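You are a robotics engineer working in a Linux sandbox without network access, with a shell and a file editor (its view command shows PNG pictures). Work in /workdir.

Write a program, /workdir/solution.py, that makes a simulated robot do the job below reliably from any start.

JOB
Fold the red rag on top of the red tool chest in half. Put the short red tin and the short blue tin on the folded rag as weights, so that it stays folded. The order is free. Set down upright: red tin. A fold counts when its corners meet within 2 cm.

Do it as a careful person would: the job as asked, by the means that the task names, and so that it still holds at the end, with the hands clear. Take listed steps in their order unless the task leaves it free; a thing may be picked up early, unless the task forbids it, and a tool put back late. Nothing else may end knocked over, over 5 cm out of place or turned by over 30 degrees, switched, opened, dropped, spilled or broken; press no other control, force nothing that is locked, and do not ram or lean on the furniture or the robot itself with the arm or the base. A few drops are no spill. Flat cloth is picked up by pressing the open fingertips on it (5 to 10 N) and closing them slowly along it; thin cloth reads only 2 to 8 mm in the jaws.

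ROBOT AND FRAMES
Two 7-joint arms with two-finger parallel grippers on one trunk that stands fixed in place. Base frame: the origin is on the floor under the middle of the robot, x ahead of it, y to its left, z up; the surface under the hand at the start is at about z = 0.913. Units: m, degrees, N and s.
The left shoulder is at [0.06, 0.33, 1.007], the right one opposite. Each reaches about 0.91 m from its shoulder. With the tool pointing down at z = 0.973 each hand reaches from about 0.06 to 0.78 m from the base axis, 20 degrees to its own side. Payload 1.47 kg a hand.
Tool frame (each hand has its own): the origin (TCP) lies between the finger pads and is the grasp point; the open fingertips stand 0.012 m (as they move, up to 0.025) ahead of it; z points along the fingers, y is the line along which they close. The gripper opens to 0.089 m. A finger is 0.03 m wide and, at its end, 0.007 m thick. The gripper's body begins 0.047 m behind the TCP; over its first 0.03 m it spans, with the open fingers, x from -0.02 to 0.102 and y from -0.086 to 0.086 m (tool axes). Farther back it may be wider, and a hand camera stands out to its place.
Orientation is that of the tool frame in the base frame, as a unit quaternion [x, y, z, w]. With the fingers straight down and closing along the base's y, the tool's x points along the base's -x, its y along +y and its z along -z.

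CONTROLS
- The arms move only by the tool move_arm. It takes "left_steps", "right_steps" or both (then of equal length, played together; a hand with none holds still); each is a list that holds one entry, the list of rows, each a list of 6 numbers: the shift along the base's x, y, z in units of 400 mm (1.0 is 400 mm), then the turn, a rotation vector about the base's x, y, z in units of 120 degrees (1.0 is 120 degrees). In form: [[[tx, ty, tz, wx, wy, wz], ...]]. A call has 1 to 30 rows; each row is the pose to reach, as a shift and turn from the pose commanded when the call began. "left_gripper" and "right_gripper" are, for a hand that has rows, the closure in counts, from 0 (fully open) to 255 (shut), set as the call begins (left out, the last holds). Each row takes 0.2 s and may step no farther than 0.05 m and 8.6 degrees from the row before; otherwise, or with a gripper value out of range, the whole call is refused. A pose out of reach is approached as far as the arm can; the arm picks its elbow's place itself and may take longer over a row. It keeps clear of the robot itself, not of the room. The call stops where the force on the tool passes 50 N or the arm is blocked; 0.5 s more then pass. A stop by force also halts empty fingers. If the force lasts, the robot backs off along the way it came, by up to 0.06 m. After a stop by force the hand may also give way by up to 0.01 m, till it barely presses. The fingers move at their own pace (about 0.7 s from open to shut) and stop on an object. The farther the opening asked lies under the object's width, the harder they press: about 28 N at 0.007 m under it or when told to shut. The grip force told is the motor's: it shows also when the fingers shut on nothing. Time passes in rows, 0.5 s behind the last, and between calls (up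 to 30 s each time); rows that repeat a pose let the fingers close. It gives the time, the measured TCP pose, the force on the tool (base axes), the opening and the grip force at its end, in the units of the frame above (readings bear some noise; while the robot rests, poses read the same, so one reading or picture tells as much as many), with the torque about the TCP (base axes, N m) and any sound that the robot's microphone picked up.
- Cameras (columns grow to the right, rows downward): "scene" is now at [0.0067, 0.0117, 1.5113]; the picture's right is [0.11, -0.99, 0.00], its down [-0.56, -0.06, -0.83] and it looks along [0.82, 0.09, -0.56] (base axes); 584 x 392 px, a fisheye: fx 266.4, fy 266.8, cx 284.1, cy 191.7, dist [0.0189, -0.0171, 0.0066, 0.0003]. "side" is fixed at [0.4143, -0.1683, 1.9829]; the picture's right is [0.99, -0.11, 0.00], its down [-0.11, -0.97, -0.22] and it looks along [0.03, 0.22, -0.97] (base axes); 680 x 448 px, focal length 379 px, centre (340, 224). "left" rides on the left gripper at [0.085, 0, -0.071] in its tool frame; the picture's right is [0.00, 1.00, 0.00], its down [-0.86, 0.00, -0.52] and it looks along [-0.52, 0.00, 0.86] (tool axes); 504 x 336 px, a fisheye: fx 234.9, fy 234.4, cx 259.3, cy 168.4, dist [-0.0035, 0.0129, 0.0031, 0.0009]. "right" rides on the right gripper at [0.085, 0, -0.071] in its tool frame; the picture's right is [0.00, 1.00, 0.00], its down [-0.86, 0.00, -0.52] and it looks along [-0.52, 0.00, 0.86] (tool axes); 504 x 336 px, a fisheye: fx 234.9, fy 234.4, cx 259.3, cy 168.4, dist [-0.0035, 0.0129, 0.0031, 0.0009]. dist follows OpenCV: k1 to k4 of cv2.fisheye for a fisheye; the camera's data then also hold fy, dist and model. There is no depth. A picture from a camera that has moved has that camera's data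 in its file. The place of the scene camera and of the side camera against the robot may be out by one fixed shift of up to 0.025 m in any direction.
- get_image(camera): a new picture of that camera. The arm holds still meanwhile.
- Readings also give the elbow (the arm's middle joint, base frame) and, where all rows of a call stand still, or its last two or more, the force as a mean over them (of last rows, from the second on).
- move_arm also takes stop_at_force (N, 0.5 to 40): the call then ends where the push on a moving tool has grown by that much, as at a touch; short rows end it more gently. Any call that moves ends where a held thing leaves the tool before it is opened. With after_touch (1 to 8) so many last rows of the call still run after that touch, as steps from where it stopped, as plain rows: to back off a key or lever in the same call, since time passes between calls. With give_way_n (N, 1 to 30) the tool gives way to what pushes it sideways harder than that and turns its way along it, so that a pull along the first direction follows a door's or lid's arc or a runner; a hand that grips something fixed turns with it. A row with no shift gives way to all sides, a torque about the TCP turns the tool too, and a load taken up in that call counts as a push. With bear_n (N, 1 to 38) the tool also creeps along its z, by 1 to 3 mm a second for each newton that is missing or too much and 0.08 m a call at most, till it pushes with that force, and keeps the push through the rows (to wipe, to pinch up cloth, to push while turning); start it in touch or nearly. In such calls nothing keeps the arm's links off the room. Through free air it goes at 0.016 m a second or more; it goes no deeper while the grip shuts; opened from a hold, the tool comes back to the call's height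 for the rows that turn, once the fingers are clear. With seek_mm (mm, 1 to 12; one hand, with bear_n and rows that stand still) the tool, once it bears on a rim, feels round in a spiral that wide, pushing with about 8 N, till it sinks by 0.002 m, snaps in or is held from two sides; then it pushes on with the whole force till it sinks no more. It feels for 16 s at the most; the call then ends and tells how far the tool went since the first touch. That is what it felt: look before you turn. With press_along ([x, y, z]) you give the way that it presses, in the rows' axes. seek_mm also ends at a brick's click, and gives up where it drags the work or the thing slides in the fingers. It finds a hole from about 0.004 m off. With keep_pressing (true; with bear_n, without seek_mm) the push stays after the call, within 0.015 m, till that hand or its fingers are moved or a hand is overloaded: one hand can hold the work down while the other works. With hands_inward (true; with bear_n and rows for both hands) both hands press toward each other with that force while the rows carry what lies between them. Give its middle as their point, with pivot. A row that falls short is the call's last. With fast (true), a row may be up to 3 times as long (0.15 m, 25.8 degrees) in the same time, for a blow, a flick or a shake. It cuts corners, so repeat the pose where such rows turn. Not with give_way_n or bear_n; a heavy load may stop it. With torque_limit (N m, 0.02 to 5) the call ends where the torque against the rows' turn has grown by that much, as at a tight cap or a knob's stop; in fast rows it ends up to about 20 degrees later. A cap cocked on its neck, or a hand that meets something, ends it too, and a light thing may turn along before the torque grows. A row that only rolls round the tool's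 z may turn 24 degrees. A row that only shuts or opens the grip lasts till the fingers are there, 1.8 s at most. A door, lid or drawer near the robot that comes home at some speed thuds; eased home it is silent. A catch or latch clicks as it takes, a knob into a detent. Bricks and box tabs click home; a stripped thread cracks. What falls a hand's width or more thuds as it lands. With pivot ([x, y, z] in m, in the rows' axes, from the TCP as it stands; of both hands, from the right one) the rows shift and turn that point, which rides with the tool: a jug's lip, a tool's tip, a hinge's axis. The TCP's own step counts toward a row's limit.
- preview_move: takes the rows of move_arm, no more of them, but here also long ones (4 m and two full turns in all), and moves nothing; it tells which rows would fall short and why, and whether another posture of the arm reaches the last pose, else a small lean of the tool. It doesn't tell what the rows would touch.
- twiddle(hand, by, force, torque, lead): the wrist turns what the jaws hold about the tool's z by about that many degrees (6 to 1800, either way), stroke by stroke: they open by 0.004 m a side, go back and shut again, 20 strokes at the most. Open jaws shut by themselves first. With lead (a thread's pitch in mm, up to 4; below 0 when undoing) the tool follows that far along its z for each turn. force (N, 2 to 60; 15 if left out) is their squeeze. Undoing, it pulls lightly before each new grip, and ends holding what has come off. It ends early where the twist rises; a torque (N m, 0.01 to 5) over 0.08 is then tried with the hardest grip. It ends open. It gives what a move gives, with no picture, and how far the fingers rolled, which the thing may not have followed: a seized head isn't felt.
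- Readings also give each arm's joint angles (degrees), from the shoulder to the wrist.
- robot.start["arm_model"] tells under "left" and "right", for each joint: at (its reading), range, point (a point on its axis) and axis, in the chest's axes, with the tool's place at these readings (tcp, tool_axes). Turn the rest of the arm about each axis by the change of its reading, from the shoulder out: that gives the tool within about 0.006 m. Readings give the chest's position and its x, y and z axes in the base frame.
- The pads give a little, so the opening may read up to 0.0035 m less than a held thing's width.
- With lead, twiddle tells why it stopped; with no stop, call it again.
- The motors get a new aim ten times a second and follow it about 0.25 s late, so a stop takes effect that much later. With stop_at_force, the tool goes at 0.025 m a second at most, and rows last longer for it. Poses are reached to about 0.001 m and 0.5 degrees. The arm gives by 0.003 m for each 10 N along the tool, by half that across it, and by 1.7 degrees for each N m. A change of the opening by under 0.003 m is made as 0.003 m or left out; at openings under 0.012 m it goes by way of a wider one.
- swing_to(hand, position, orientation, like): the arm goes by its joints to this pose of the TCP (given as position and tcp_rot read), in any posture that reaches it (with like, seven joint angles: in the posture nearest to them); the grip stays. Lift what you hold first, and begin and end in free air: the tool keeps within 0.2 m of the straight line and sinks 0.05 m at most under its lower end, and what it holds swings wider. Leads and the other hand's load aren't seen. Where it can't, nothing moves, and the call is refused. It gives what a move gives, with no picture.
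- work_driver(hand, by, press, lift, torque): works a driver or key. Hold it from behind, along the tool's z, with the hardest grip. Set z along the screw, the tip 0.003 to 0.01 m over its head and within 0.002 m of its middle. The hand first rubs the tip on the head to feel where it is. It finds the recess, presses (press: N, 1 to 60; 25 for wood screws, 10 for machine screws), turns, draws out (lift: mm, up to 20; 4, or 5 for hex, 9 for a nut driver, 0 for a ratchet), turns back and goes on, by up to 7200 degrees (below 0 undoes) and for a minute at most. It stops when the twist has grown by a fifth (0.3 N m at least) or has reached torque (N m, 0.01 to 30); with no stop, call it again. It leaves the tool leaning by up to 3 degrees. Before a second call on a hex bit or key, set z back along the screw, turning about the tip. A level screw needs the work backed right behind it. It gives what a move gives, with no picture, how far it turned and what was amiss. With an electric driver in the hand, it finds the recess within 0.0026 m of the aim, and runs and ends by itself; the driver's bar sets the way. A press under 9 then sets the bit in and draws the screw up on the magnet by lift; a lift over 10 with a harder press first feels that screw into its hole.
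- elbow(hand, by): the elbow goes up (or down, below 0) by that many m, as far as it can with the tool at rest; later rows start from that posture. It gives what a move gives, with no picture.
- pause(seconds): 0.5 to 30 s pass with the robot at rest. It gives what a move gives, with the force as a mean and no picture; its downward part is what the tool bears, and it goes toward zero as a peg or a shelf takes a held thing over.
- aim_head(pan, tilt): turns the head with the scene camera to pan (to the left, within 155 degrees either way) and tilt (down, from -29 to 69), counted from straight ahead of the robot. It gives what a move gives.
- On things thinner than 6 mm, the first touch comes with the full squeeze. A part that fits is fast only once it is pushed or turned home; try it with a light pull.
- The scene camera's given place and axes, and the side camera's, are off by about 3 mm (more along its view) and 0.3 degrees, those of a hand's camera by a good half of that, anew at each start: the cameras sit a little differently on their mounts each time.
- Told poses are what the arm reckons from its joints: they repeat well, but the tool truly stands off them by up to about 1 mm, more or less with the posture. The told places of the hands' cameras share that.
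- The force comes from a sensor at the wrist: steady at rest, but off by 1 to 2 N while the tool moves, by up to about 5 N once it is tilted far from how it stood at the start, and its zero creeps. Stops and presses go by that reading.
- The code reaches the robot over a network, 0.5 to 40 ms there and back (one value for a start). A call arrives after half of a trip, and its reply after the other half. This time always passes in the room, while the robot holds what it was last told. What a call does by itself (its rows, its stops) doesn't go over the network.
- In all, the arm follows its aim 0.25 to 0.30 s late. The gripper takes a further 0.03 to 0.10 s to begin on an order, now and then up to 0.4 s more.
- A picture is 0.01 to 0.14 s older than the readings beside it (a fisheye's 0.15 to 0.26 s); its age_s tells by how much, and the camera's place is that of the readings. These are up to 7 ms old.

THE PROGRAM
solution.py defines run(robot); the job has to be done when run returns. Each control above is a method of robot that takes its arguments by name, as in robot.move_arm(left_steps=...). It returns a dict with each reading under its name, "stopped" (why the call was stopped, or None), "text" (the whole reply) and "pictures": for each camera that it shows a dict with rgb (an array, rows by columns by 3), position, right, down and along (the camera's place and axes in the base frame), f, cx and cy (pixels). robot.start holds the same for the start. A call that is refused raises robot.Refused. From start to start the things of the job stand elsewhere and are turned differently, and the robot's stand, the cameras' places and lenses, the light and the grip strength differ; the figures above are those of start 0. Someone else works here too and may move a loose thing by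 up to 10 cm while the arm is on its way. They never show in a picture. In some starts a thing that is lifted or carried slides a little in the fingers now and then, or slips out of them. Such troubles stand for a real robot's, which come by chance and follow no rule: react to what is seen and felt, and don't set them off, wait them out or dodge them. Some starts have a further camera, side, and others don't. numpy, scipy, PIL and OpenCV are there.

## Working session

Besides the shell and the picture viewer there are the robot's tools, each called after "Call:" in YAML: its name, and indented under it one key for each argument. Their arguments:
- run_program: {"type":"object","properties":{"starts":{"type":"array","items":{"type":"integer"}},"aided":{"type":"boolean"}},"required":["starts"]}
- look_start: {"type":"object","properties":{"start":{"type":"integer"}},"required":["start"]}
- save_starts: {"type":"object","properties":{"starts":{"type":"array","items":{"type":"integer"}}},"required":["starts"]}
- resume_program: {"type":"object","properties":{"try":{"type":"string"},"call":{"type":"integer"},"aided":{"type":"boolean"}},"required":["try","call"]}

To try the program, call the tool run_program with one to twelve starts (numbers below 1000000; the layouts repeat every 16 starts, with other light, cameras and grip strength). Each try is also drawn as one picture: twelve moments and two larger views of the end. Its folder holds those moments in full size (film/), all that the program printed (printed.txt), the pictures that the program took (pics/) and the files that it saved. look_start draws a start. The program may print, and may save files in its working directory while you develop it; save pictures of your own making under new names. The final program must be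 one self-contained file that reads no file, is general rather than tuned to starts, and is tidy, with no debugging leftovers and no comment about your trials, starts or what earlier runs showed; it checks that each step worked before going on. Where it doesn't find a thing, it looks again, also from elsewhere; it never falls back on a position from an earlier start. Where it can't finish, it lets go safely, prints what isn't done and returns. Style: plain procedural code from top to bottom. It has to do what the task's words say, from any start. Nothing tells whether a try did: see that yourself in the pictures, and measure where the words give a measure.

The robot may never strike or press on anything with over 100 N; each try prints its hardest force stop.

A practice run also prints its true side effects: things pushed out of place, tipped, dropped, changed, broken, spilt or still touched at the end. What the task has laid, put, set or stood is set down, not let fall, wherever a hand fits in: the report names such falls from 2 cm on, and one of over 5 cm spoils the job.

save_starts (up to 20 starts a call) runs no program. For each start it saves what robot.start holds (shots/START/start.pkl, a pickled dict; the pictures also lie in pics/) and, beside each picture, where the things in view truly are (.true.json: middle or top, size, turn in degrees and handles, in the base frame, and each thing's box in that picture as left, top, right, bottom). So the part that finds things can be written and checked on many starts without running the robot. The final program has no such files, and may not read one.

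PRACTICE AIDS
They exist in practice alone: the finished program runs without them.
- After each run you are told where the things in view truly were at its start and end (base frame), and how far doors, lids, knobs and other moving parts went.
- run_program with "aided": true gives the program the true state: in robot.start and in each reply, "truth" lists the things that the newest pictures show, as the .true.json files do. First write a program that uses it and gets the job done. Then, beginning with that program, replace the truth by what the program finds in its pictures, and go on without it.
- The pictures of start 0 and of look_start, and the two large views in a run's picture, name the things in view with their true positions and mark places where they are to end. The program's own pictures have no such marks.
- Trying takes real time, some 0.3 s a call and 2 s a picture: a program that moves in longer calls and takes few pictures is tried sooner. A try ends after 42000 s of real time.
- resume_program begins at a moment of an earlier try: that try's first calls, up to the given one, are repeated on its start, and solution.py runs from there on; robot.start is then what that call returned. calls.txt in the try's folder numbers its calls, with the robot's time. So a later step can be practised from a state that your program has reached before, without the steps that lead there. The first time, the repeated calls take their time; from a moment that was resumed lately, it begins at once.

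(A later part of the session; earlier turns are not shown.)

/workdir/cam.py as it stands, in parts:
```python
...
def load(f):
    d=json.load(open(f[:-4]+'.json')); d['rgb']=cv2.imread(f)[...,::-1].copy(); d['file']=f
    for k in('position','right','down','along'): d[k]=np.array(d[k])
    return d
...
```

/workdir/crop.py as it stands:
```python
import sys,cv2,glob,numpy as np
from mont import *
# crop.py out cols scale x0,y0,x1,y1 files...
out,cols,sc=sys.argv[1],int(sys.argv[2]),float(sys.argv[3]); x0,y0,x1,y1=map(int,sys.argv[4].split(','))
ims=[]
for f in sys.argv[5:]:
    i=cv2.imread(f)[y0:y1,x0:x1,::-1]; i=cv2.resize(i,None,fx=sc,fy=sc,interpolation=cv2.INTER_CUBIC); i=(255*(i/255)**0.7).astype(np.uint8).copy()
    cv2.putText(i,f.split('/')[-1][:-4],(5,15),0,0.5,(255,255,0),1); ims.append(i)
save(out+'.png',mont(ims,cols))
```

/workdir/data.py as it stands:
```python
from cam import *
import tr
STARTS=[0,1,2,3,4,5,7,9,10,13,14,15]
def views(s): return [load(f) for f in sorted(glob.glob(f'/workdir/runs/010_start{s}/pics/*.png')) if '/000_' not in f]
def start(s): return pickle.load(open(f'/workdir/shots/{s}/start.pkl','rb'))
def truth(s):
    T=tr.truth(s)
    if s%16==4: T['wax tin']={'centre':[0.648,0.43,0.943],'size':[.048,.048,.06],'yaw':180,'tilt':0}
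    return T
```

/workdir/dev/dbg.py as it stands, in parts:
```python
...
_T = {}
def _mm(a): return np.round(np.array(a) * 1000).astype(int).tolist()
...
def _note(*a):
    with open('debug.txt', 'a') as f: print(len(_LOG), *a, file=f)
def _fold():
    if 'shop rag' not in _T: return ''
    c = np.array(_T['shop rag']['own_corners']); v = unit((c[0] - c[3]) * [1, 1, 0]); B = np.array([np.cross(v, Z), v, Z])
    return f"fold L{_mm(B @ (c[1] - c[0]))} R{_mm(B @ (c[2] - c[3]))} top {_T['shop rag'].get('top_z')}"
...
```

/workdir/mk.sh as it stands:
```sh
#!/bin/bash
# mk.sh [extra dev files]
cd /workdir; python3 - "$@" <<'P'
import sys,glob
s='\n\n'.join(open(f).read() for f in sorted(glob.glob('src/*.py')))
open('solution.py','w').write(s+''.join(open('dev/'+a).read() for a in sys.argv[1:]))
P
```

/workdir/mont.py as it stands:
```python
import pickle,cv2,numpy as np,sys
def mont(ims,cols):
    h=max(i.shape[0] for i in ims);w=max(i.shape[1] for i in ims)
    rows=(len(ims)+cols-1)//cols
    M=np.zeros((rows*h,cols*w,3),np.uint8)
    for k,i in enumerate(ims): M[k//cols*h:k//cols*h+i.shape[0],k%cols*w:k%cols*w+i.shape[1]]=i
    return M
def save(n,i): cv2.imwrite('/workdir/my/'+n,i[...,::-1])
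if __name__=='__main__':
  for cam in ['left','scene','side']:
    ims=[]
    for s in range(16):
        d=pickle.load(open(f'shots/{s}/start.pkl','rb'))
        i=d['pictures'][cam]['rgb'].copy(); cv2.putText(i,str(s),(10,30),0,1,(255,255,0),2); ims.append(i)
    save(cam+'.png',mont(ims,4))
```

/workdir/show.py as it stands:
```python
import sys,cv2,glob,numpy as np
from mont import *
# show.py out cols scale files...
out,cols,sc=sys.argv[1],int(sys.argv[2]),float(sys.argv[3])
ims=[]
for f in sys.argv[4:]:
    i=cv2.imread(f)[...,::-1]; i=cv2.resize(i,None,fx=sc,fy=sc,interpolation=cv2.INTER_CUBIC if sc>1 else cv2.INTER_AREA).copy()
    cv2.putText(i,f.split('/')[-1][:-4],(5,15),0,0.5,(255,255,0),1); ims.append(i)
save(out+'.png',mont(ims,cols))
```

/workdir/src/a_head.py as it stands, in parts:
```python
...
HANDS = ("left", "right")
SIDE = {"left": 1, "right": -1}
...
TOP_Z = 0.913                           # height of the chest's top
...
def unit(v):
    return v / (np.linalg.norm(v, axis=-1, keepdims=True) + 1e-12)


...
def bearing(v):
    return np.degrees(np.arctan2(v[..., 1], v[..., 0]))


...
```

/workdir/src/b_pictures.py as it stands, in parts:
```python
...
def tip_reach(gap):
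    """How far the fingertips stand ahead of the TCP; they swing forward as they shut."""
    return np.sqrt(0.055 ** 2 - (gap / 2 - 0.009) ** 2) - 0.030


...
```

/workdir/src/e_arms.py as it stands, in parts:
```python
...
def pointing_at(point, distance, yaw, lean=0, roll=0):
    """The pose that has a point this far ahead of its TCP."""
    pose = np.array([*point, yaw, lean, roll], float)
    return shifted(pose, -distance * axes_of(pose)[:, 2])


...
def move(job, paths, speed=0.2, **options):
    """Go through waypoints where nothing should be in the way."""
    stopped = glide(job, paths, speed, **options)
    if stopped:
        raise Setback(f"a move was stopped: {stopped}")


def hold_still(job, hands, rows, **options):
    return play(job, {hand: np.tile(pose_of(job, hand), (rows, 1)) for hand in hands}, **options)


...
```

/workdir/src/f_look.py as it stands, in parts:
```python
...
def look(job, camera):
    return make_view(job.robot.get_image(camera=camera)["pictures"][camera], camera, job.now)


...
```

```bash
cd /workdir && cat src/h_carry.py src/i_run.py dev/dbg.py
```

```text
# ---------------------------------------------------------------- moving the tins

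def inside_rag(rag, point):
    """How far a point lies inside the rag's outline; below 0 outside of it."""
    return cv2.pointPolygonTest(np.float32(rag.corners[:, :2]), (float(point[0]), float(point[1])), True)


def placed(tin, spot, axis):
    """The tin as it would rest on a spot with its lid this way."""
    lying = abs(axis[2]) < 0.5
    centre = spot + (tin.radius if lying else tin.height / 2) * Z
    return SimpleNamespace(**{**vars(tin), "centre": centre, "axis": axis, "lying": lying})


def spots_on_rag(job, tin):
    """Places on the middle line of the folded rag: on its right half, or on the half that the other weight leaves."""
    corners = job.rag.corners
    along = unit(max(corners[1:3] - corners[:2] + corners[2:] - corners[[3, 0]], key=np.linalg.norm))
    middle = corners.mean(0) + CLOTH * Z
    taken = [other.centre for other in job.tins.values() if other is not tin and inside_rag(job.rag, other.centre) > 0]
    along *= -np.sign(along @ (taken[0] - middle if taken else Y))
    spots = [middle + offset * along for offset in (0.047, 0.06, 0.09)]
    return [spot for spot in spots if all(flat_distance(spot, centre) > 0.08 for centre in taken)]


def free_spots(job, tin):
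    """The roomiest places on the bare top, away from where the tin is now."""
    spots = patch(job.top.centre, job.top.yaw, TOP_HALF, 0.03).reshape(-1, 3)
    rooms = [(TOP_HALF - np.abs(on_top(job.top, spots))).min(1), [-inside_rag(job.rag, spot) for spot in spots],
             2 * flat_distance(spots, tin.centre)]
    rooms += [flat_distance(spots, other.centre) - other.radius for other in job.tins.values() if other is not tin]
    room = np.min(rooms, 0)
    return [spots[k] for k in np.argsort(-room)[:4] if room[k] > 0.055]


def opening_for(tin):
    return min(OPEN, 2 * tin.radius + 0.022)


def grips(job, hand, tin):
    """Poses that hold a tin across its round side, the room each has, and the tin's axis in the tool frame."""
    if tin.lying:
        yaws = nearest_turn(bearing(tin.axis) + np.array([0, 180]), wrist_yaw(hand, tin.centre, 180))
    else:
        yaws = wrist_yaw(hand, tin.centre, np.arange(15, 346, 10))
    poses = np.array([pointing_at(tin.centre, 0.008, yaw, lean) for yaw in yaws for lean in range(-65, 36, 5)])
    toward_hand = -np.clip(2 * axes_of(poses)[..., 2] @ tin.axis, -1, 1)[:, None] * tin.axis
    poses = shifted(poses, (tin.height / 2 - 0.016) * toward_hand)
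    points = hand_points(opening_for(tin))
    room = np.minimum(*[room_at(job, hand, shifted(poses, lift * Z), points, tin.name) for lift in (0, HOVER)])
    return poses[room > 0.004], room[room > 0.004], tin.axis @ axes_of(poses)[room > 0.004]


def low_path(job, hand, tin, pick, place):
    """Waypoints that carry the tin low over the top, round or else over what is in the way."""
    rims = (tin_surface(tin, 2, 16)[0].reshape(-1, 3) - pick[:3]) @ axes_of(pick)
    points = np.vstack([hand_points(2 * tin.radius), rims])
    shares = np.linspace(0, 1, 17)[:, None]
    lifts = np.arange(CARRY, 0.13, 0.015)
    best, least = None, np.inf
    for bow in (0, 0.04, -0.04, 0.08, -0.08, 0.12, -0.12):
        aside = bow * np.sin(np.pi * shares) * unit(np.cross(Z, place[:3] - pick[:3]))
        level = shifted(pick + shares * (place - pick), aside)
        clear = np.array([room_at(job, hand, shifted(level, lift * Z), points, tin.name) for lift in lifts])
        lift = ndimage.maximum_filter1d(lifts[np.minimum(clear, 0.014).argmax(0)], 3)
        path = shifted(level, lift[:, None] * Z)
        room = room_at(job, hand, path, points, tin.name).min()
        cost = lift.mean() + 0.05 * abs(bow) - 3 * min(room, 0.014)
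        if room > 0.003 and cost < least and (np.abs(on_top(job.top, path[:, :3])) < TOP_HALF).all():
            best, least = path, cost
    return best


def plan_transfer(job, tin, goals):
    """The roomiest way for one hand to take a tin to one of the goals, or None."""
    options = []
    for hand in HANDS:
        picks, pick_room, pick_hold = grips(job, hand, tin)
        for rank, goal in enumerate(goals if len(picks) else []):
            places, place_room, place_hold = grips(job, hand, goal)
            for i, k in np.argwhere(pick_hold @ place_hold.T > 0.999):
                room = min(pick_room[i], 0.02) + min(place_room[k], 0.02)
                effort = abs(picks[i, 4]) + abs(places[k, 4]) + 0.2 * abs(picks[i, 3] - places[k, 3]) + 30 * rank
                options.append(SimpleNamespace(tin=tin, hand=hand, pick=picks[i], place=places[k],
                                               merit=room - 0.00005 * effort))
    refused = []
    for plan in sorted(options, key=lambda plan: -plan.merit):
        angles = np.concatenate([plan.pick[3:5], plan.place[3:5]]) * [1, 5, 1, 5]
        if len(refused) < 25 and all(np.abs(angles - other).max() > 22 for other in refused):
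            plan.path = low_path(job, plan.hand, tin, plan.pick, plan.place)
            plan.way = way_to(job, plan.hand, shifted(plan.pick, HOVER * Z))
            if plan.path is not None and can_follow(job, plan.hand, [*plan.way, plan.pick, *plan.path[::2], plan.place]):
                return plan
            refused.append(angles)
    return None


def transfer(job, plan):
    """Pick a tin up, carry it and set it down by touch."""
    hand, tin = plan.hand, plan.tin

    def check_grip():
        if abs(job.now[hand + "_finger_gap"] - 2 * tin.radius) > 0.006:
            raise Setback(f"the {tin.name} tin is not in the fingers")

    move(job, {hand: plan.way}, gap=opening_for(tin))
    seen = refit_tin([look(job, hand)], tin)
    if seen.score < 0.33 or flat_distance(seen.centre, tin.centre) > 0.012:
        raise Setback(f"the {tin.name} tin is no longer where it was")
    move(job, {hand: shifted(plan.pick, seen.centre - tin.centre)}, stop_at_force=5)
    job.unsettled.add(tin.name)
    hold_still(job, [hand], 5, gap=2 * tin.radius - 0.012)
    check_grip()
    move(job, {hand: plan.path}, 0.05 if tin.lying else 0.1)
    check_grip()
    if not glide(job, {hand: shifted(plan.place, -0.012 * Z)}, 0.015, stop_at_force=4):
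        raise Setback(f"the {tin.name} tin did not touch down")
    check_grip()
    job.unsettled.remove(tin.name)
    hold_still(job, [hand], 4, gap=opening_for(tin))
    move(job, {hand: shifted(plan.place, HOVER * Z)}, 0.08)
# ---------------------------------------------------------------- the job

def is_folded(rag):
    sides = np.sort(flat_distance(rag.corners, np.roll(rag.corners, 1, 0)))
    return sides[1] < 0.6 * sides[2]


def is_spread(rag):
    sides = flat_distance(rag.corners, np.roll(rag.corners, 1, 0))
    return sides.min() > 0.85 * sides.max()


def is_weight(job, tin):
    """Whether a tin was set down, not let slip, and stands upright with its whole foot on the rag."""
    return tin.name not in job.unsettled and tin.axis[2] > 0.9 and inside_rag(job.rag, tin.centre) > tin.radius


def move_a_tin(job, tins, onto_rag):
    """Make the best transfer there is: onto the rag, else upright onto the bare top, else lying for a new grip."""
    stages = [lambda tin: [placed(tin, spot, Z) for spot in spots_on_rag(job, tin)],
              lambda tin: [placed(tin, spot, Z) for spot in free_spots(job, tin)],
              lambda tin: [placed(tin, spot, heading(yaw)) for spot in free_spots(job, tin) for yaw in (210, 130)]]
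    for goals in stages[0 if onto_rag else 1:]:
        plans = [plan for plan in (plan_transfer(job, tin, goals(tin)) for tin in tins) if plan]
        if plans:
            return transfer(job, max(plans, key=lambda plan: plan.merit))
    raise Setback("there is no safe way to move the " + " or the ".join(tin.name for tin in tins) + " tin")


def let_go(job):
    """Lower what a hand still holds until it rests, open the fingers and lift the hands clear."""
    for hand in HANDS:
        pose, gap = pose_of(job, hand), job.now[hand + "_finger_gap"]
        if job.now[hand + "_grip_force"] > 5 and gap > 0.0008:
            glide(job, {hand: shifted(pose, (TOP_Z + 0.025 - pose[2]) * Z)}, 0.02, stop_at_force=4)
        hold_still(job, [hand], 4, gap=min(OPEN, gap + 0.03))
    for hand in HANDS:
        pose = pose_of(job, hand)
        glide(job, {hand: shifted(pose, max(0, TOP_Z + 0.125 - pose[2]) * Z)}, 0.08)


def run(robot):
    job = SimpleNamespace(robot=robot, now=dict(robot.start), top=None, rag=None, tins={}, unsettled=set())
    undone = ["fold the rag"] + [f"put the {name} tin on the rag" for name in WEIGHTS]
    lid_in_doubt = False
    for steps_left in range(STEPS, -1, -1):
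        try:
            if job.top is None:
                locate_chest(job)
            survey(job)
            folded, red = is_folded(job.rag), job.tins["red"]
            lid_in_doubt = lid_in_doubt or red.lying
            if folded and lid_in_doubt:
                find_lid_end(job, red)
                lid_in_doubt = red.axis[2] < 0.9
            loose = [job.tins[name] for name in WEIGHTS if not (folded and is_weight(job, job.tins[name]))]
            undone = ["fold the rag"] * (not folded) + [f"put the {tin.name} tin on the rag" for tin in loose]
            if not undone or not steps_left:
                break
            in_the_way = [tin for tin in loose if hinders_fold(job, tin)]
            if folded:
                move_a_tin(job, loose, onto_rag=True)
            elif not is_spread(job.rag):
                raise Setback("the rag is neither spread out nor folded in half")
            elif in_the_way:
                move_a_tin(job, in_the_way, onto_rag=False)
            else:
                fold_rag(job)
        except (Setback, robot.Refused) as trouble:
            print("Setback:", trouble)
            let_go(job)
    glide(job, PARKED)
    print("Not done: " + ", ".join(undone) if undone else "Done: the rag is folded and both tins stand on it.")


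# ---- debugging only
import time as _time
_T = {}
def _mm(a): return np.round(np.array(a) * 1000).astype(int).tolist()
def _wrap(name, after=None, before=None):
    f = globals()[name]
    def g(*a, **k):
        if before: before(*a, **k)
        r = f(*a, **k)
        if after: after(r, *a, **k)
        return r
    globals()[name] = g
_NAMES = {'red': 'paste tin', 'blue': 'tips tin', 'grey': 'wax tin'}
_LOG = []
class _Spy:
    def __init__(s, r): s.r = r; s.start = r.start; s.Refused = r.Refused
    def __getattr__(s, n):
        def f(**k):
            r = getattr(s.r, n)(**k)
            if n == 'get_image':
                for t in r.get('truth') or []: _T[t['name']] = t
            _LOG.append((n, {a: b for a, b in k.items() if 'steps' not in a}, {a: b for a, b in r.items() if a != 'pictures'}))
            return r
        return f
def _note(*a):
    with open('debug.txt', 'a') as f: print(len(_LOG), *a, file=f)
def _fold():
    if 'shop rag' not in _T: return ''
    c = np.array(_T['shop rag']['own_corners']); v = unit((c[0] - c[3]) * [1, 1, 0]); B = np.array([np.cross(v, Z), v, Z])
    return f"fold L{_mm(B @ (c[1] - c[0]))} R{_mm(B @ (c[2] - c[3]))} top {_T['shop rag'].get('top_z')}"
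def _sv(r, job):
    _note('survey', *[f"{n}{'~' * t.lying} {t.score:.2f} {_mm(t.centre[:2] - (_T[_NAMES[n]]['centre'][:2] if _NAMES[n] in _T else 0))}" for n, t in job.tins.items()],
          'sides', _mm(flat_distance(job.rag.corners, np.roll(job.rag.corners, 1, 0))), f'{job.rag.area:.4f}', _fold())
_wrap('survey', _sv)
def _sc(r, view, guess, sides):
    if r is None: return _note('corner None')
    c = np.array(_T['shop rag']['own_corners']) if 'shop rag' in _T else np.array([guess] * 4)
    c = c[[1, 2]] if sides[0][0] > 0 else c[[0, 3]]
    _note('corner err(in,in)', _mm(np.array(sides) @ (r - c[flat_distance(c, r).argmin()])), 'from guess', _mm(np.array(sides) @ (r - guess)))
_wrap('sharpen_corner', _sc)
_wrap('refit_tin', lambda r, views, tin: _note('refit', tin.name, f'{r.score:.2f}', _mm((r.centre - tin.centre)[:2])))
_wrap('lid_evidence', lambda r, view, tin: _note('lid', np.round(tin.axis, 2), f'{r:.3f}'))
_wrap('can_follow', lambda r, job, hand, path: r or _note('preview no', hand, np.round(path[-1], 2).tolist(), _LOG[-1][2]["text"][:60] + _LOG[-1][2]["text"][-150:].replace('\n', ' ')))
_wrap('transfer', before=lambda job, p: _note('transfer', p.tin.name, p.hand, np.round(p.pick[:5], 3).tolist(), np.round(p.place[:5], 3).tolist(), f'merit {p.merit:.3f} lift', _mm(p.path[:, 2].max() - p.pick[2])))
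_wrap('play', lambda r, job, rows, **k: r and _note('stop', r[:90], *[(h, job.now[h + '_position'], job.now[h + '_force'], job.now[h + '_finger_gap']) for h in rows]))
_run = run
def run(robot):
    import pickle
    try: _run(_Spy(robot))
    finally:
        _note('end', _fold()); pickle.dump(_LOG, open('log.pkl', 'wb'))
```

```bash
cd /workdir && cat runs/013_start13/debug.txt; ls runs/013_start13/pics | head -60; cat lg.py lib.py; cat dev/f1.py; cat dev/keys.py; python3 lg.py 013_start13 left 14 30
```

```text
15 survey red 0.62 [1, -4] grey 0.61 [-1, -5] blue 0.55 [0, -5] sides [300, 295, 299, 296] 0.0882 fold L[-302, -6, 0] R[-302, -6, 0] top 0.916
17 corner err(in,in) [2, 3] from guess [0, -1]
18 corner err(in,in) [0, 0] from guess [-3, -2]
24 corner err(in,in) [-2, 3] from guess [1, -6]
25 corner err(in,in) [1, 0] from guess [10, 5]
29 corner err(in,in) [-8, 3] from guess [-17, -3]
30 corner err(in,in) [-8, -5] from guess [-10, -1]
43 survey red 0.61 [2, -3] grey 0.55 [0, -5] blue 0.54 [1, -3] sides [291, 149, 304, 148] 0.0458 fold L[2, -10, 19] R[7, -2, 9] top 0.933
45 transfer blue left [0.636, 0.315, 0.955, 163.481, -20.0] [0.66, -0.06, 0.959, 162.037, -20.0] merit 0.038 lift 48
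47 refit blue 0.65 [3, 4]
66 survey red 0.60 [2, -3] grey 0.55 [0, -5] blue 0.49 [2, -3] sides [289, 149, 304, 149] 0.0457 fold L[2, -10, 19] R[7, -2, 9] top 0.933
68 transfer red left [0.528, 0.295, 0.975, 140.498, -20.0] [0.661, -0.059, 0.979, 142.039, -20.0] merit 0.038 lift 48
70 refit red 0.67 [2, 2]
74 stop stopped in row 18 (left hand): the force on the tool changed by as much as was asked; the  ('left', [0.6606, -0.059, 0.9834], [-0.1, 0.2, -1.0], 0.0677)
89 survey red 0.70 [1, -1] grey 0.54 [0, -5] blue 0.49 [1, -3] sides [291, 150, 303, 151] 0.0456 fold L[2, -10, 19] R[7, -2, 9] top 0.933
90 transfer blue left [0.727, 0.331, 0.955, 334.969, 15.0] [0.635, 0.031, 0.959, 317.505, 15.0] merit 0.038 lift 48
93 refit blue 0.62 [-5, 1]
97 stop stopped in row 19 (left hand): the force on the tool changed by as much as was asked; the  ('left', [0.6357, 0.0311, 0.9624], [0.1, 0.2, -0.8], 0.058)
113 survey blue 0.68 [1, -1] red 0.65 [2, -1] grey 0.51 [0, -5] sides [289, 149, 304, 149] 0.0456 fold L[2, -10, 19] R[7, -2, 9] top 0.933
114 end fold L[2, -10, 19] R[7, -2, 9] top 0.933
000_left.json
000_left.png
000_right.json
000_right.png
000_scene.json
000_scene.png
000_side.json
000_side.png
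001_left.json
001_left.png
002_right.json
002_right.png
004_left.json
004_left.png
005_right.json
005_right.png
008_left.json
008_left.png
009_right.json
009_right.png
011_left.json
011_left.png
012_right.json
012_right.png
014_left.json
014_left.png
015_right.json
015_right.png
019_left.json
019_left.png
020_right.json
020_right.png
028_left.json
028_left.png
029_right.json
029_right.png
035_left.json
035_left.png
036_right.json
036_right.png
038_left.json
038_left.png
039_right.json
039_right.png
042_left.json
042_left.png
043_right.json
043_right.png
045_left.json
045_left.png
046_right.json
046_right.png
048_left.json
048_left.png
049_right.json
049_right.png
056_left.json
056_left.png
067_left.json
067_left.png
import pickle,sys
L=pickle.load(open(f'runs/{sys.argv[1]}/log.pkl','rb')); h=sys.argv[2]
for i in range(int(sys.argv[3])-1,int(sys.argv[4])):
    n,k,r=L[i]
    if 'time_s' in r: print(i+1,r['time_s'],{a.replace(h+'_',''):b for a,b in k.items()},r[h+'_position'],r[h+'_force'],r.get(h+'_mean force',''),r[h+'_finger_gap'],r[h+'_grip_force'],(r['stopped'] or '')[:20],[v for a,v in r.items() if 'sound' in a or 'heard' in a])
import time,sys
from data import *
import data
for f in sorted(glob.glob('/workdir/src/*.py')): exec(open(f).read())
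CT=np.array([[0,1,0],[-0.8555,0,-0.5178],[-0.5178,0,0.8555]])
def fake(p,gap=0.089):
    cam=p['file'].split('_')[-1][:-4]
    R={h+k:v for h in HANDS for k,v in(('_position',[0,0,9]),('_tcp_rot',[0,1,0,0]),('_finger_gap',gap))}
    if cam in HANDS:
        M=np.array([p['right'],p['down'],p['along']]).T@CT; r=Rotation.from_matrix(M)
        R[cam+'_tcp_rot']=r.as_quat(); R[cam+'_position']=p['position']-r.apply([0.085,0,-0.071])
    return make_view(p,cam,R)
mm=lambda a:np.round(np.array(a)*1000,1).tolist()

VAR={4:(20,0.2,0.013),20:(10,0.2,0.013),36:(20,0.3,0.013),52:(20,0.2,0.022),68:(20,0.4,0.013),84:(30,0.3,0.016)}
def _run(robot):
    LEAN,SL,ZE=VAR[start_no(robot)]
    job = SimpleNamespace(robot=robot, now=dict(robot.start), top=None, rag=None, tins={})
    look(job,'right'); corners=np.array(_T['shop rag']['own_corners'])[[1,2,3,0]]; corners[:,2]=TOP_Z+CLOTH
    near, far = dict(zip(HANDS, corners[[0, 1]])), dict(zip(HANDS, corners[[3, 2]]))
    onward = unit(corners[2] + corners[3] - corners[0] - corners[1])
    inward = {hand: SIDE[hand] * np.cross(onward, Z) for hand in HANDS}
    B=np.array([onward,inward['right']])
    def tips_at(hand, point, lean=0):
        return pointing_at(point + 0.014 * inward[hand], tip_reach(0.01), bearing(onward) + 90 * SIDE[hand], roll=-SIDE[hand] * lean)
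    def arc(hand, shares):
        start, end = near[hand] + 0.0065 * onward, far[hand] - FLAP * onward + ZE * Z
        return np.array([tips_at(hand, start + s * (end - start) + min(0.25 * s, SL * (1 - s), 0.09+(SL-.2)/5) * Z, LEAN * s) for s in shares])
    def rep(tag):
        look(job,'left'); c=np.array(_T['shop rag']['own_corners'])
        _note(tag,_fold()[5:-10],'low',_mm(B@(c[0]-corners[3])),_mm(B@(c[3]-corners[2])))
        c[:,2]=TOP_Z+CLOTH; far.update(left=c[0],right=c[3])
    move(job, {hand: tips_at(hand, near[hand] + 0.09 * Z) for hand in HANDS}, gap=OPEN)
    move(job, {hand: shifted(arc(hand, [0]), 0.005 * Z) for hand in HANDS}, 0.1, gap=0.033)
    hold_still(job, HANDS, 8, bear_n=7)
    hold_still(job, HANDS, 8, bear_n=7, gap=0)
    a=0
    for b in (0.5,0.7,0.8,0.9,1):
        move(job, {hand: arc(hand, np.arange(a+0.05,b+0.01,0.05)) for hand in HANDS}, 0.06); a=b; rep(b)
    hold_still(job, HANDS, 2, gap=0.022)
    away = np.array([0.04*onward+0.025*Z,0.04*onward+0.05*Z])
    move(job, {hand: shifted(pose_of(job, hand), away) for hand in HANDS}, 0.04); rep('end'); look(job,'right')

KEYS={3: [0.3514, 0.173, 1.2047, 0.3797, -0.0961, 1.1865], 84: [0.343, 0.189, 1.2178, 0.3816, -0.0869, 1.2254], 69: [0.3272, 0.2156, 1.1955, 0.31, -0.0818, 1.2448], 8: [0.3231, 0.2217, 1.2456, 0.3691, -0.1311, 1.1887], 5: [0.3795, 0.2653, 1.1701, 0.3787, -0.0976, 1.1902], 17: [0.3413, 0.1936, 1.2344, 0.3757, -0.1096, 1.2378], 21: [0.3327, 0.2063, 1.1907, 0.3776, -0.1036, 1.17], 9: [0.3559, 0.1624, 1.1746, 0.3638, -0.1445, 1.2107], 2: [0.3473, 0.1819, 1.2312, 0.3644, -0.1435, 1.1945], 68: [0.3118, 0.2366, 1.1464, 0.3791, -0.099, 1.1782], 11: [0.3405, 0.1926, 1.2473, 0.3654, -0.141, 1.1561], 13: [0.3368, 0.1992, 1.2008, 0.3844, -0.0733, 1.2152], 6: [0.3272, 0.2156, 1.2089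, 0.3802, -0.0933, 1.1821], 14: [0.3282, 0.2125, 1.168, 0.3824, -0.0836, 1.1753], 85: [0.3099, 0.2396, 1.15, 0.3842, -0.0811, 1.1704], 19: [0.3384, 0.1973, 1.2081, 0.3653, -0.1402, 1.2053], 100: [0.3884, 0.252, 1.1657, 0.3179, -0.0408, 1.2268], 53: [0.3396, 0.1934, 1.1697, 0.3865, -0.0642, 1.147], 36: [0.3615, 0.2891, 1.1699, 0.3752, -0.112, 1.1806], 52: [0.3327, 0.2066, 1.2429, 0.3806, -0.0931, 1.2322], 7: [0.3456, 0.1841, 1.1769, 0.3783, -0.101, 1.1486], 0: [0.3264, 0.2161, 1.2268, 0.3878, -0.055, 1.2239], 116: [0.3215, 0.2239, 1.1885, 0.3888, -0.0469, 1.2014], 20: [0.3042, 0.2468, 1.2291, 0.3779, -0.1032, 1.1906], 10: [0.3843, 0.2579, 1.1611, 0.3186, -0.0363, 1.1508], 18: [0.35, 0.1753, 1.2213, 0.3819, -0.0845, 1.1431], 15: [0.297, 0.2551, 1.2177, 0.3189, -0.0308, 1.1581], 37: [0.3686, 0.2804, 1.1534, 0.386, -0.0657, 1.1478], 12: [0.3315, 0.2084, 1.2465, 0.3741, -0.1162, 1.1774], 16: [0.3073, 0.2417, 1.1751, 0.3174, -0.0448, 1.1523], 4: [0.3317, 0.2082, 1.2217, 0.3756, -0.1102, 1.2138], 1: [0.3431, 0.189, 1.1671, 0.3792, -0.097, 1.2026]}
def start_no(robot):
    p=np.array(robot.start['left_position']+robot.start['right_position'])
    return min(KEYS,key=lambda k:np.abs(p-KEYS[k]).sum())
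15 19.0 {} [0.3301, 0.3592, 1.17] [0.0, 0.0, 0.1]  0.0887 0.0  []
16 22.4 {'gripper': 0, 'right_gripper': 0} [0.3946, 0.0334, 1.0293] [0.4, 0.0, 0.4]  0.0887 0.0  []
19 25.5 {'gripper': 160, 'right_gripper': 160} [0.3937, 0.0355, 0.9447] [0.1, 0.0, 0.0]  0.0328 0.1  []
20 27.7 {'bear_n': 7} [0.3959, 0.0351, 0.9386] [0.2, 1.4, 8.0] [0.21, 0.13, 4.97] 0.0337 0.9  []
21 30.2 {'bear_n': 7, 'gripper': 255, 'right_gripper': 255} [0.3956, 0.0343, 0.9393] [0.3, -0.7, 6.5] [0.83, -0.37, 7.19] 0.0024 22.6  []
22 34.0 {} [0.5092, 0.0767, 1.0541] [0.5, -1.0, 0.4]  0.0024 23.2  []
23 37.6 {} [0.6222, 0.1151, 0.9866] [-0.1, 0.5, 1.2]  0.002 22.7  []
26 40.0 {} [0.6453, 0.1289, 0.9588] [0.0, 0.0, 1.2]  0.002 23.0  []
27 41.6 {'gripper': 192, 'right_gripper': 192} [0.6453, 0.1289, 0.9588] [0.0, 0.2, 1.3] [0.05, 0.14, 1.18] 0.0224 0.1  []
28 45.1 {} [0.6714, 0.1387, 1.0288] [0.0, 0.3, 1.0]  0.0219 0.1  []
```

```bash
cd /workdir && P=runs/013_start13/pics; python3 show.py a 3 1.2 $P/019_left.png $P/028_left.png $P/035_left.png $P/020_right.png $P/029_right.png $P/036_right.png; python3 lg.py 013_start13 right 14 30; for s in 1 4 9 14; do echo $s; grep -m7 -E "corner|survey" runs/013_start$s/debug.txt | cut -c1-150; python3 lg.py 013_start$s left 19 28; done
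```

```text
15 19.0 {} [0.3297, -0.36, 1.1699] [-0.3, 0.0, 0.1]  0.0887 0.1  []
16 22.4 {'left_gripper': 0, 'gripper': 0} [0.4797, -0.2233, 1.0295] [-0.5, 0.1, -0.1]  0.0887 0.0  []
19 25.5 {'left_gripper': 160, 'gripper': 160} [0.4778, -0.2262, 0.9453] [-0.2, -0.1, 0.0]  0.0328 0.1  []
20 27.7 {'bear_n': 7} [0.4793, -0.2253, 0.9383] [0.3, -0.4, 7.3] [0.01, -0.1, 4.64] 0.0332 0.6  []
21 30.2 {'bear_n': 7, 'left_gripper': 255, 'gripper': 255} [0.4788, -0.2248, 0.9388] [-0.8, 0.9, 7.9] [-0.65, 0.83, 7.12] 0.0024 22.6  []
22 34.0 {} [0.5944, -0.1846, 1.0544] [-0.6, 1.1, -0.1]  0.0024 23.1  []
23 37.6 {} [0.7067, -0.1439, 0.9859] [-0.7, 0.0, -0.3]  0.0024 23.2  []
26 40.0 {} [0.7222, -0.1327, 0.9587] [-0.7, 0.3, -0.2]  0.0024 22.6  []
27 41.6 {'left_gripper': 192, 'gripper': 192} [0.7222, -0.1328, 0.9587] [-0.3, -0.1, -0.2] [-0.4, -0.03, -0.18] 0.0224 0.2  []
28 45.1 {} [0.748, -0.1238, 1.0283] [-0.1, 0.1, -0.1]  0.0224 0.1  []
1
15 survey red 0.64 [0, -3] blue 0.60 [-1, -3] grey 0.59 [0, -2] sides [304, 296, 302, 299] 0.0899 fold L[-302, -6, 0] R[-302, -6, 0] top 0.916
17 corner err(in,in) [2, 2] from guess [-1, -1]
18 corner err(in,in) [-1, -2] from guess [-3, -1]
24 corner err(in,in) [-1, 6] from guess [-2, 7]
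25 corner None
29 corner err(in,in) [-3, 2] from guess [-11, -4]
30 corner err(in,in) [-9, -2] from guess [-2, -3]
19 25.1 {'gripper': 160, 'right_gripper': 160} [0.3933, -0.0145, 0.9446] [-0.2, 0.1, 0.1]  0.0328 0.1  []
20 27.2 {'bear_n': 7} [0.3948, -0.0146, 0.9384] [0.4, 0.7, 7.2] [-0.03, 0.59, 4.96] 0.0332 0.8  []
21 29.8 {'bear_n': 7, 'gripper': 255, 'right_gripper': 255} [0.3942, -0.0149, 0.939] [0.7, -0.7, 5.6] [-0.25, 0.16, 6.82] 0.0024 27.7  []
22 33.5 {} [0.5055, 0.0269, 1.0522] [0.0, -0.1, 0.2]  0.002 27.9  []
23 37.3 {} [0.6224, 0.0664, 0.9862] [0.1, 0.2, 0.3]  0.002 27.8  []
26 39.6 {} [0.6533, 0.0708, 0.9583] [0.1, 0.1, 0.2]  0.002 28.0  []
27 41.0 {'gripper': 192, 'right_gripper': 192} [0.6534, 0.0702, 0.959] [0.1, 0.2, 0.3] [0.06, 0.19, 0.2] 0.022 0.1  []
28 44.5 {} [0.679, 0.0802, 1.0284] [0.2, 0.3, -0.3]  0.022 0.1  []
4
15 survey red 0.58 [-1, -2] blue 0.48 [1, -2] grey 0.40 [-1, -2] sides [301, 295, 301, 296] 0.0888 fold L[-302, -6, 0] R[-302, -6, 0] top 0.916
17 corner err(in,in) [1, 1] from guess [-2, -3]
18 corner err(in,in) [-2, -1] from guess [-4, 0]
24 corner err(in,in) [-1, 2] from guess [-3, 1]
25 corner err(in,in) [3, -1] from guess [7, -1]
29 corner err(in,in) [1, 1] from guess [-9, -2]
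30 corner err(in,in) [-2, -5] from guess [-4, -3]
19 26.4 {'gripper': 160, 'right_gripper': 160} [0.3926, 0.0866, 0.9452] [0.0, -0.2, 0.5]  0.0328 0.0  []
20 28.5 {'bear_n': 7} [0.3941, 0.0857, 0.9393] [0.5, 0.4, 7.5] [0.24, 0.21, 4.88] 0.0332 0.5  []
21 31.1 {'bear_n': 7, 'gripper': 255, 'right_gripper': 255} [0.3937, 0.0857, 0.9397] [-0.7, 0.2, 7.9] [-0.1, 0.0, 7.27] 0.002 28.5  []
22 34.8 {} [0.5088, 0.1274, 1.0547] [0.2, -0.4, 0.0]  0.002 27.4  []
23 38.4 {} [0.6219, 0.1648, 0.9857] [0.3, -0.4, -0.1]  0.002 27.8  []
26 40.7 {} [0.6497, 0.1741, 0.9586] [0.2, -0.7, -0.2]  0.002 28.3  []
27 42.1 {'gripper': 192, 'right_gripper': 192} [0.6497, 0.1741, 0.9586] [0.3, -0.5, 0.2] [0.34, -0.48, 0.0] 0.022 0.0  []
28 45.6 {} [0.6763, 0.1837, 1.0285] [0.4, -0.2, 0.0]  0.022 0.0  []
9
15 survey red 0.61 [1, 1] grey 0.58 [1, 0] blue 0.52 [0, 0] sides [303, 298, 301, 297] 0.0896 fold L[-302, -6, 0] R[-302, -6, 0] top 0.916
17 corner err(in,in) [-1, 0] from guess [-4, -3]
18 corner err(in,in) [0, -1] from guess [-4, -1]
24 corner err(in,in) [3, 3] from guess [3, 3]
25 corner err(in,in) [2, -5] from guess [8, -6]
29 corner err(in,in) [-1, 0] from guess [-8, -2]
30 corner err(in,in) [-3, -6] from guess [-5, -1]
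19 24.7 {'gripper': 160, 'right_gripper': 160} [0.39, -0.0129, 0.9444] [-0.2, -0.2, 0.2]  0.0333 0.0  []
20 26.9 {'bear_n': 7} [0.3913, -0.0135, 0.9385] [-0.4, 1.4, 7.2] [-0.3, 0.8, 5.05] 0.0337 0.1  []
21 29.4 {'bear_n': 7, 'gripper': 255, 'right_gripper': 255} [0.3906, -0.0133, 0.9388] [0.0, -0.1, 7.6] [-0.01, -0.21, 7.1] 0.0019 28.5  []
22 33.3 {} [0.5035, 0.0272, 1.0522] [0.1, -0.1, -0.1]  0.0019 27.9  []
23 37.0 {} [0.6234, 0.068, 0.9862] [-0.3, -0.3, 0.2]  0.0019 28.2  []
26 39.4 {} [0.6482, 0.0724, 0.9587] [-0.1, -0.2, 0.6]  0.0019 27.6  []
27 40.7 {'gripper': 192, 'right_gripper': 192} [0.6484, 0.0726, 0.9585] [-0.2, -0.1, 0.6] [-0.17, -0.02, 0.56] 0.0218 0.0  []
28 44.2 {} [0.6736, 0.0824, 1.0283] [0.0, 0.1, 0.3]  0.0218 0.2  []
14
15 survey red 0.58 [-6, -3] blue 0.57 [-6, -5] grey 0.50 [-5, -4] sides [300, 293, 301, 296] 0.0887 fold L[-302, -6, 0] R[-302, -6, 0] top 0.916
17 corner err(in,in) [2, 4] from guess [1, 3]
18 corner err(in,in) [0, 1] from guess [-1, -1]
24 corner err(in,in) [1, 9] from guess [-9, 9]
25 corner None
29 corner err(in,in) [2, 5] from guess [-9, -3]
30 corner err(in,in) [-8, 1] from guess [-2, -2]
19 24.4 {'gripper': 160, 'right_gripper': 160} [0.3436, 0.034, 0.9449] [0.3, -0.1, 0.2]  0.0328 0.0  []
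20 26.5 {'bear_n': 7} [0.3448, 0.0328, 0.9371] [0.4, 1.2, 6.9] [0.3, 0.5, 4.35] 0.0332 0.7  []
21 29.1 {'bear_n': 7, 'gripper': 255, 'right_gripper': 255} [0.3448, 0.0324, 0.9374] [0.2, -0.6, 6.9] [0.31, -0.63, 7.09] 0.0023 25.3  []
22 32.9 {} [0.457, 0.0758, 1.055] [0.6, -1.7, 0.2]  0.0023 24.8  []
23 36.4 {} [0.5686, 0.1148, 0.9861] [0.5, -0.9, 0.3]  0.0023 25.3  []
26 38.7 {} [0.6036, 0.119, 0.9583] [0.3, -0.4, 0.1]  0.0023 24.3  []
27 40.1 {'gripper': 192, 'right_gripper': 192} [0.6037, 0.119, 0.9584] [0.3, -0.2, 0.0] [0.29, -0.25, 0.07] 0.0225 0.0  []
28 43.6 {} [0.6306, 0.1279, 1.0284] [0.3, -0.2, 0.1]  0.0225 0.1  []
```

View /workdir/my/a.png

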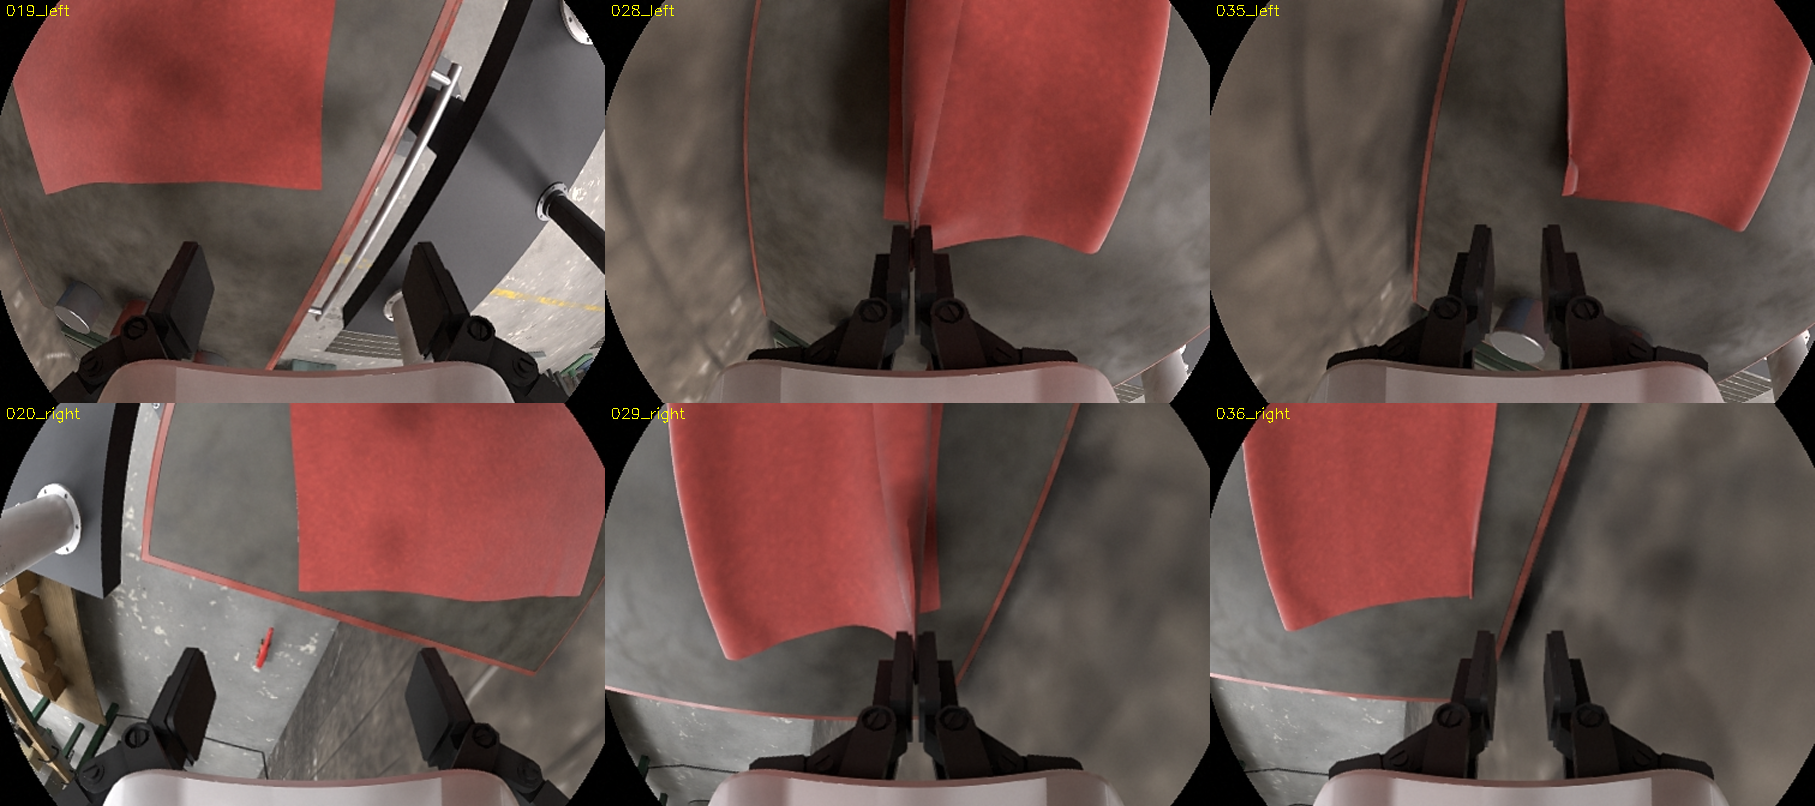

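```bash
cd /workdir && sed -n 20,42p runs/013_start13/calls.txt | cut -c1-150; python3 - <<'P'
import pickle
L=pickle.load(open('runs/013_start13/log.pkl','rb'))
for t in L[28][2]['truth']:
    if t['name']=='shop rag': print(t)
print(L[28][2].keys())
P
ls dev; sed -n 1,80p dev/e6.py 2>/dev/null
```

```text
20 27.7 s move_arm
21 30.2 s move_arm
22 34.0 s move_arm
23 37.6 s move_arm
24 37.7 s get_image
25 37.8 s get_image
26 40.0 s move_arm
27 41.6 s move_arm
28 45.1 s move_arm
29 45.1 s get_image
30 45.2 s get_image
31 49.7 s move_arm
32 49.7 s get_image
33 49.8 s get_image
34 52.2 s move_arm
35 52.2 s get_image
36 52.3 s get_image
37 54.7 s move_arm
38 54.7 s get_image
39 54.8 s get_image
40 57.0 s move_arm
41 57.1 s get_image
42 57.2 s get_image
{'name': 'shop rag', 'centre': [0.645, -0.012, 0.915], 'corners': [[0.614, -0.182, 0.918], [0.756, -0.135, 0.914], [0.667, 0.158, 0.914], [0.533, 0.11, 0.916]], 'top_z': 0.933, 'own_corners': [[0.667, 0.158, 0.914], [0.672, 0.149, 0.933], [0.753, -0.135, 0.923], [0.746, -0.135, 0.914]], 'lies_open': 0.53}
dict_keys(['stopped', 'text', 'taken', 'truth'])
d1.py
dbg.py
e1.py
e2.py
e3.py
e4.py
e5.py
f1.py
keys.py
lib0.py
mk.py
```

```bash
cd /workdir && cat > dev/e7.py <<'P'

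def _run(robot):
    job = SimpleNamespace(robot=robot, now=dict(robot.start), top=None, rag=None, tins={})
    job.now.update(robot.pause(seconds=0.5))
    def rep(tag):
        look(job,'left'); c=np.array(_T['shop rag']['own_corners']); _note(tag,_fold(), _mm(c[0]), _mm(c[3])); return c
    c=rep('start')
    v=unit((c[0]-c[3])*[1,1,0]); onward=np.cross(v,Z); inward={h:-SIDE[h]*v for h in HANDS}
    up={'left':c[1],'right':c[2]}
    def at(h,u,i,z):
        p=up[h]*[1,1,0]+(TOP_Z+z)*Z+u*onward+i*inward[h]
        return pointing_at(p,tip_reach(0.0),bearing(onward)+90*SIDE[h])
    move(job,{h:at(h,-0.02,0.008,0.05) for h in HANDS},0.06,gap=0)
    move(job,{h:at(h,-0.016,0.008,0.024) for h in HANDS},0.04); rep('above')
    move(job,{h:at(h,-0.002,0.008,0.007) for h in HANDS},0.02); rep('low'); look(job,'right')
    hold_still(job,HANDS,10,bear_n=6); rep('pressed')
    move(job,{h:at(h,-0.002,0.008,0.04) for h in HANDS},0.03); rep('lifted'); look(job,'right')
    robot.pause(seconds=5); rep('later')
P
./mk.sh dbg.py e7.py
```

```text
(no output)
```

Call:
resume_program:
  try: "013_start13"
  call: 28
  aided: true

```text
start 13: the program ran to its end; ended at 60 s after 15 calls; force stops 0; side effects: none; picture: runs/014_start13/film.png
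truly, at the start (base frame, m): shop rag middle [0.569, -0.051, 0.914], its own corners [[0.665, 0.149, 0.914], [0.38, 0.048, 0.914], [0.476, -0.241, 0.914], [0.761, -0.14, 0.914]], 100% lying open; mechanic's chest top top [0.57, 0.1, 0.913], turned -90.0 degrees; paste tin middle [0.528, 0.296, 0.948], turned 109.0 degrees; tips tin middle [0.638, 0.318, 0.938], turned 123.0 degrees; wax tin middle [0.436, 0.38, 0.943], turned 180.0 degrees; mechanic chest wrenches drawer middle [0.496, 0.1, 0.836], slid to 0.0 (shut 0.0, open 0.344); tee hex key middle [0.76, -0.025, 1.398], turned -90.0 degrees
truly, at the end (base frame, m): shop rag middle [0.645, -0.012, 0.915], its own corners [[0.667, 0.158, 0.914], [0.672, 0.149, 0.933], [0.753, -0.135, 0.923], [0.746, -0.135, 0.914]], 53% lying open; mechanic's chest top top [0.57, 0.1, 0.913], turned -90.0 degrees; paste tin middle [0.528, 0.296, 0.948], turned 109.0 degrees; tips tin middle [0.638, 0.318, 0.938], turned 123.0 degrees; mechanic chest wrenches drawer middle [0.496, 0.1, 0.836], slid to 0.0 (shut 0.0, open 0.344); mechanic chest sockets drawer middle [0.496, 0.1, 0.761], slid to 0.0 (shut 0.0, open 0.344); mechanic chest drills drawer middle [0.496, 0.1, 0.686], slid to 0.0 (shut 0.0, open 0.344); wax tin middle [0.436, 0.38, 0.943], turned 180.0 degrees; mechanic chest files drawer middle [0.496, 0.1, 0.611], slid to 0.0 (shut 0.0, open 0.344)
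truly, parts that move: mechanic chest wrenches drawer slides from 0 (shut) to 344 (open) mm: 0 at the start, 0 to 0 on the way, 0 at the end; mechanic chest sockets drawer slides from 0 (shut) to 344 (open) mm: 0 at the start, 0 to 0 on the way, 0 at the end; mechanic chest drills drawer slides from 0 (shut) to 344 (open) mm: 0 at the start, 0 to 0 on the way, 0 at the end; tip twelve drawer slides from 0 (shut) to 144 (open) mm: 0 at the start, 0 to 0 on the way, 0 at the end; tip twenty drawer slides from 0 (shut) to 144 (open) mm: 0 at the start, 0 to 0 on the way, 0 at the end; tip five drawer slides from 0 (shut) to 144 (open) mm: 0 at the start, 0 to 0 on the way, 0 at the end; mechanic chest files drawer slides from 0 (shut) to 344 (open) mm: 0 at the start, 0 to 0 on the way, 0 at the end; mechanic chest clamps drawer slides from 0 (shut) to 344 (open) mm: 0 at the start, 0 to 0 on the way, 0 at the end
```

```bash
cd /workdir && cat runs/014_start13/debug.txt; ls runs/014_start13/pics; python3 lg.py 014_start13 left 1 15;  P=runs/014_start13/pics; python3 crop.py a 4 2.4 170,90,350,250 $(ls $P/*.png | grep -v 000_)
```

```text
2 start fold L[2, -10, 19] R[7, -2, 9] top 0.933 [667, 158, 914] [746, -135, 914]
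5 above fold L[2, -10, 19] R[7, -2, 9] top 0.933 [667, 158, 914] [746, -135, 914]
7 low fold L[2, -10, 19] R[7, -2, 9] top 0.933 [667, 158, 914] [746, -135, 914]
10 pressed fold L[5, -9, 17] R[7, -2, 9] top 0.931 [667, 158, 914] [746, -135, 914]
12 lifted fold L[2, -10, 19] R[7, -2, 9] top 0.933 [667, 158, 914] [746, -135, 914]
15 later fold L[2, -10, 19] R[7, -2, 9] top 0.933 [667, 158, 914] [746, -135, 914]
15 end fold L[2, -10, 19] R[7, -2, 9] top 0.933
037_left.json
037_left.png
040_left.json
040_left.png
043_left.json
043_left.png
044_right.json
044_right.png
046_left.json
046_left.png
048_left.json
048_left.png
049_right.json
049_right.png
052_left.json
052_left.png
1 46.1 {'seconds': 0.5} [0.6714, 0.1383, 1.0283] [0.0, 0.4, 0.9] [-0.1, 0.21, 1.05] 0.0219 0.0  []
3 48.2 {'gripper': 255, 'right_gripper': 255} [0.6562, 0.1359, 0.9903] [-0.2, 0.0, 0.5]  0.0 17.1  []
4 49.3 {} [0.6573, 0.137, 0.9798] [-0.2, -0.1, 0.5]  0.0 17.6  []
6 50.6 {} [0.6596, 0.1373, 0.9744] [0.2, -0.2, 0.4]  0.0 17.4  []
9 53.3 {'bear_n': 6} [0.6595, 0.137, 0.9438] [0.0, 0.1, 0.5] [0.14, -0.03, 0.27] 0.0 17.4  []
11 54.8 {} [0.6651, 0.139, 0.958] [0.0, 0.0, 0.2]  0.0 16.9  []
14 60.5 {'seconds': 5} [0.665, 0.1389, 0.9581] [0.0, 0.1, 0.3] [0.0, -0.01, 0.22] 0.0 17.5  []
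```

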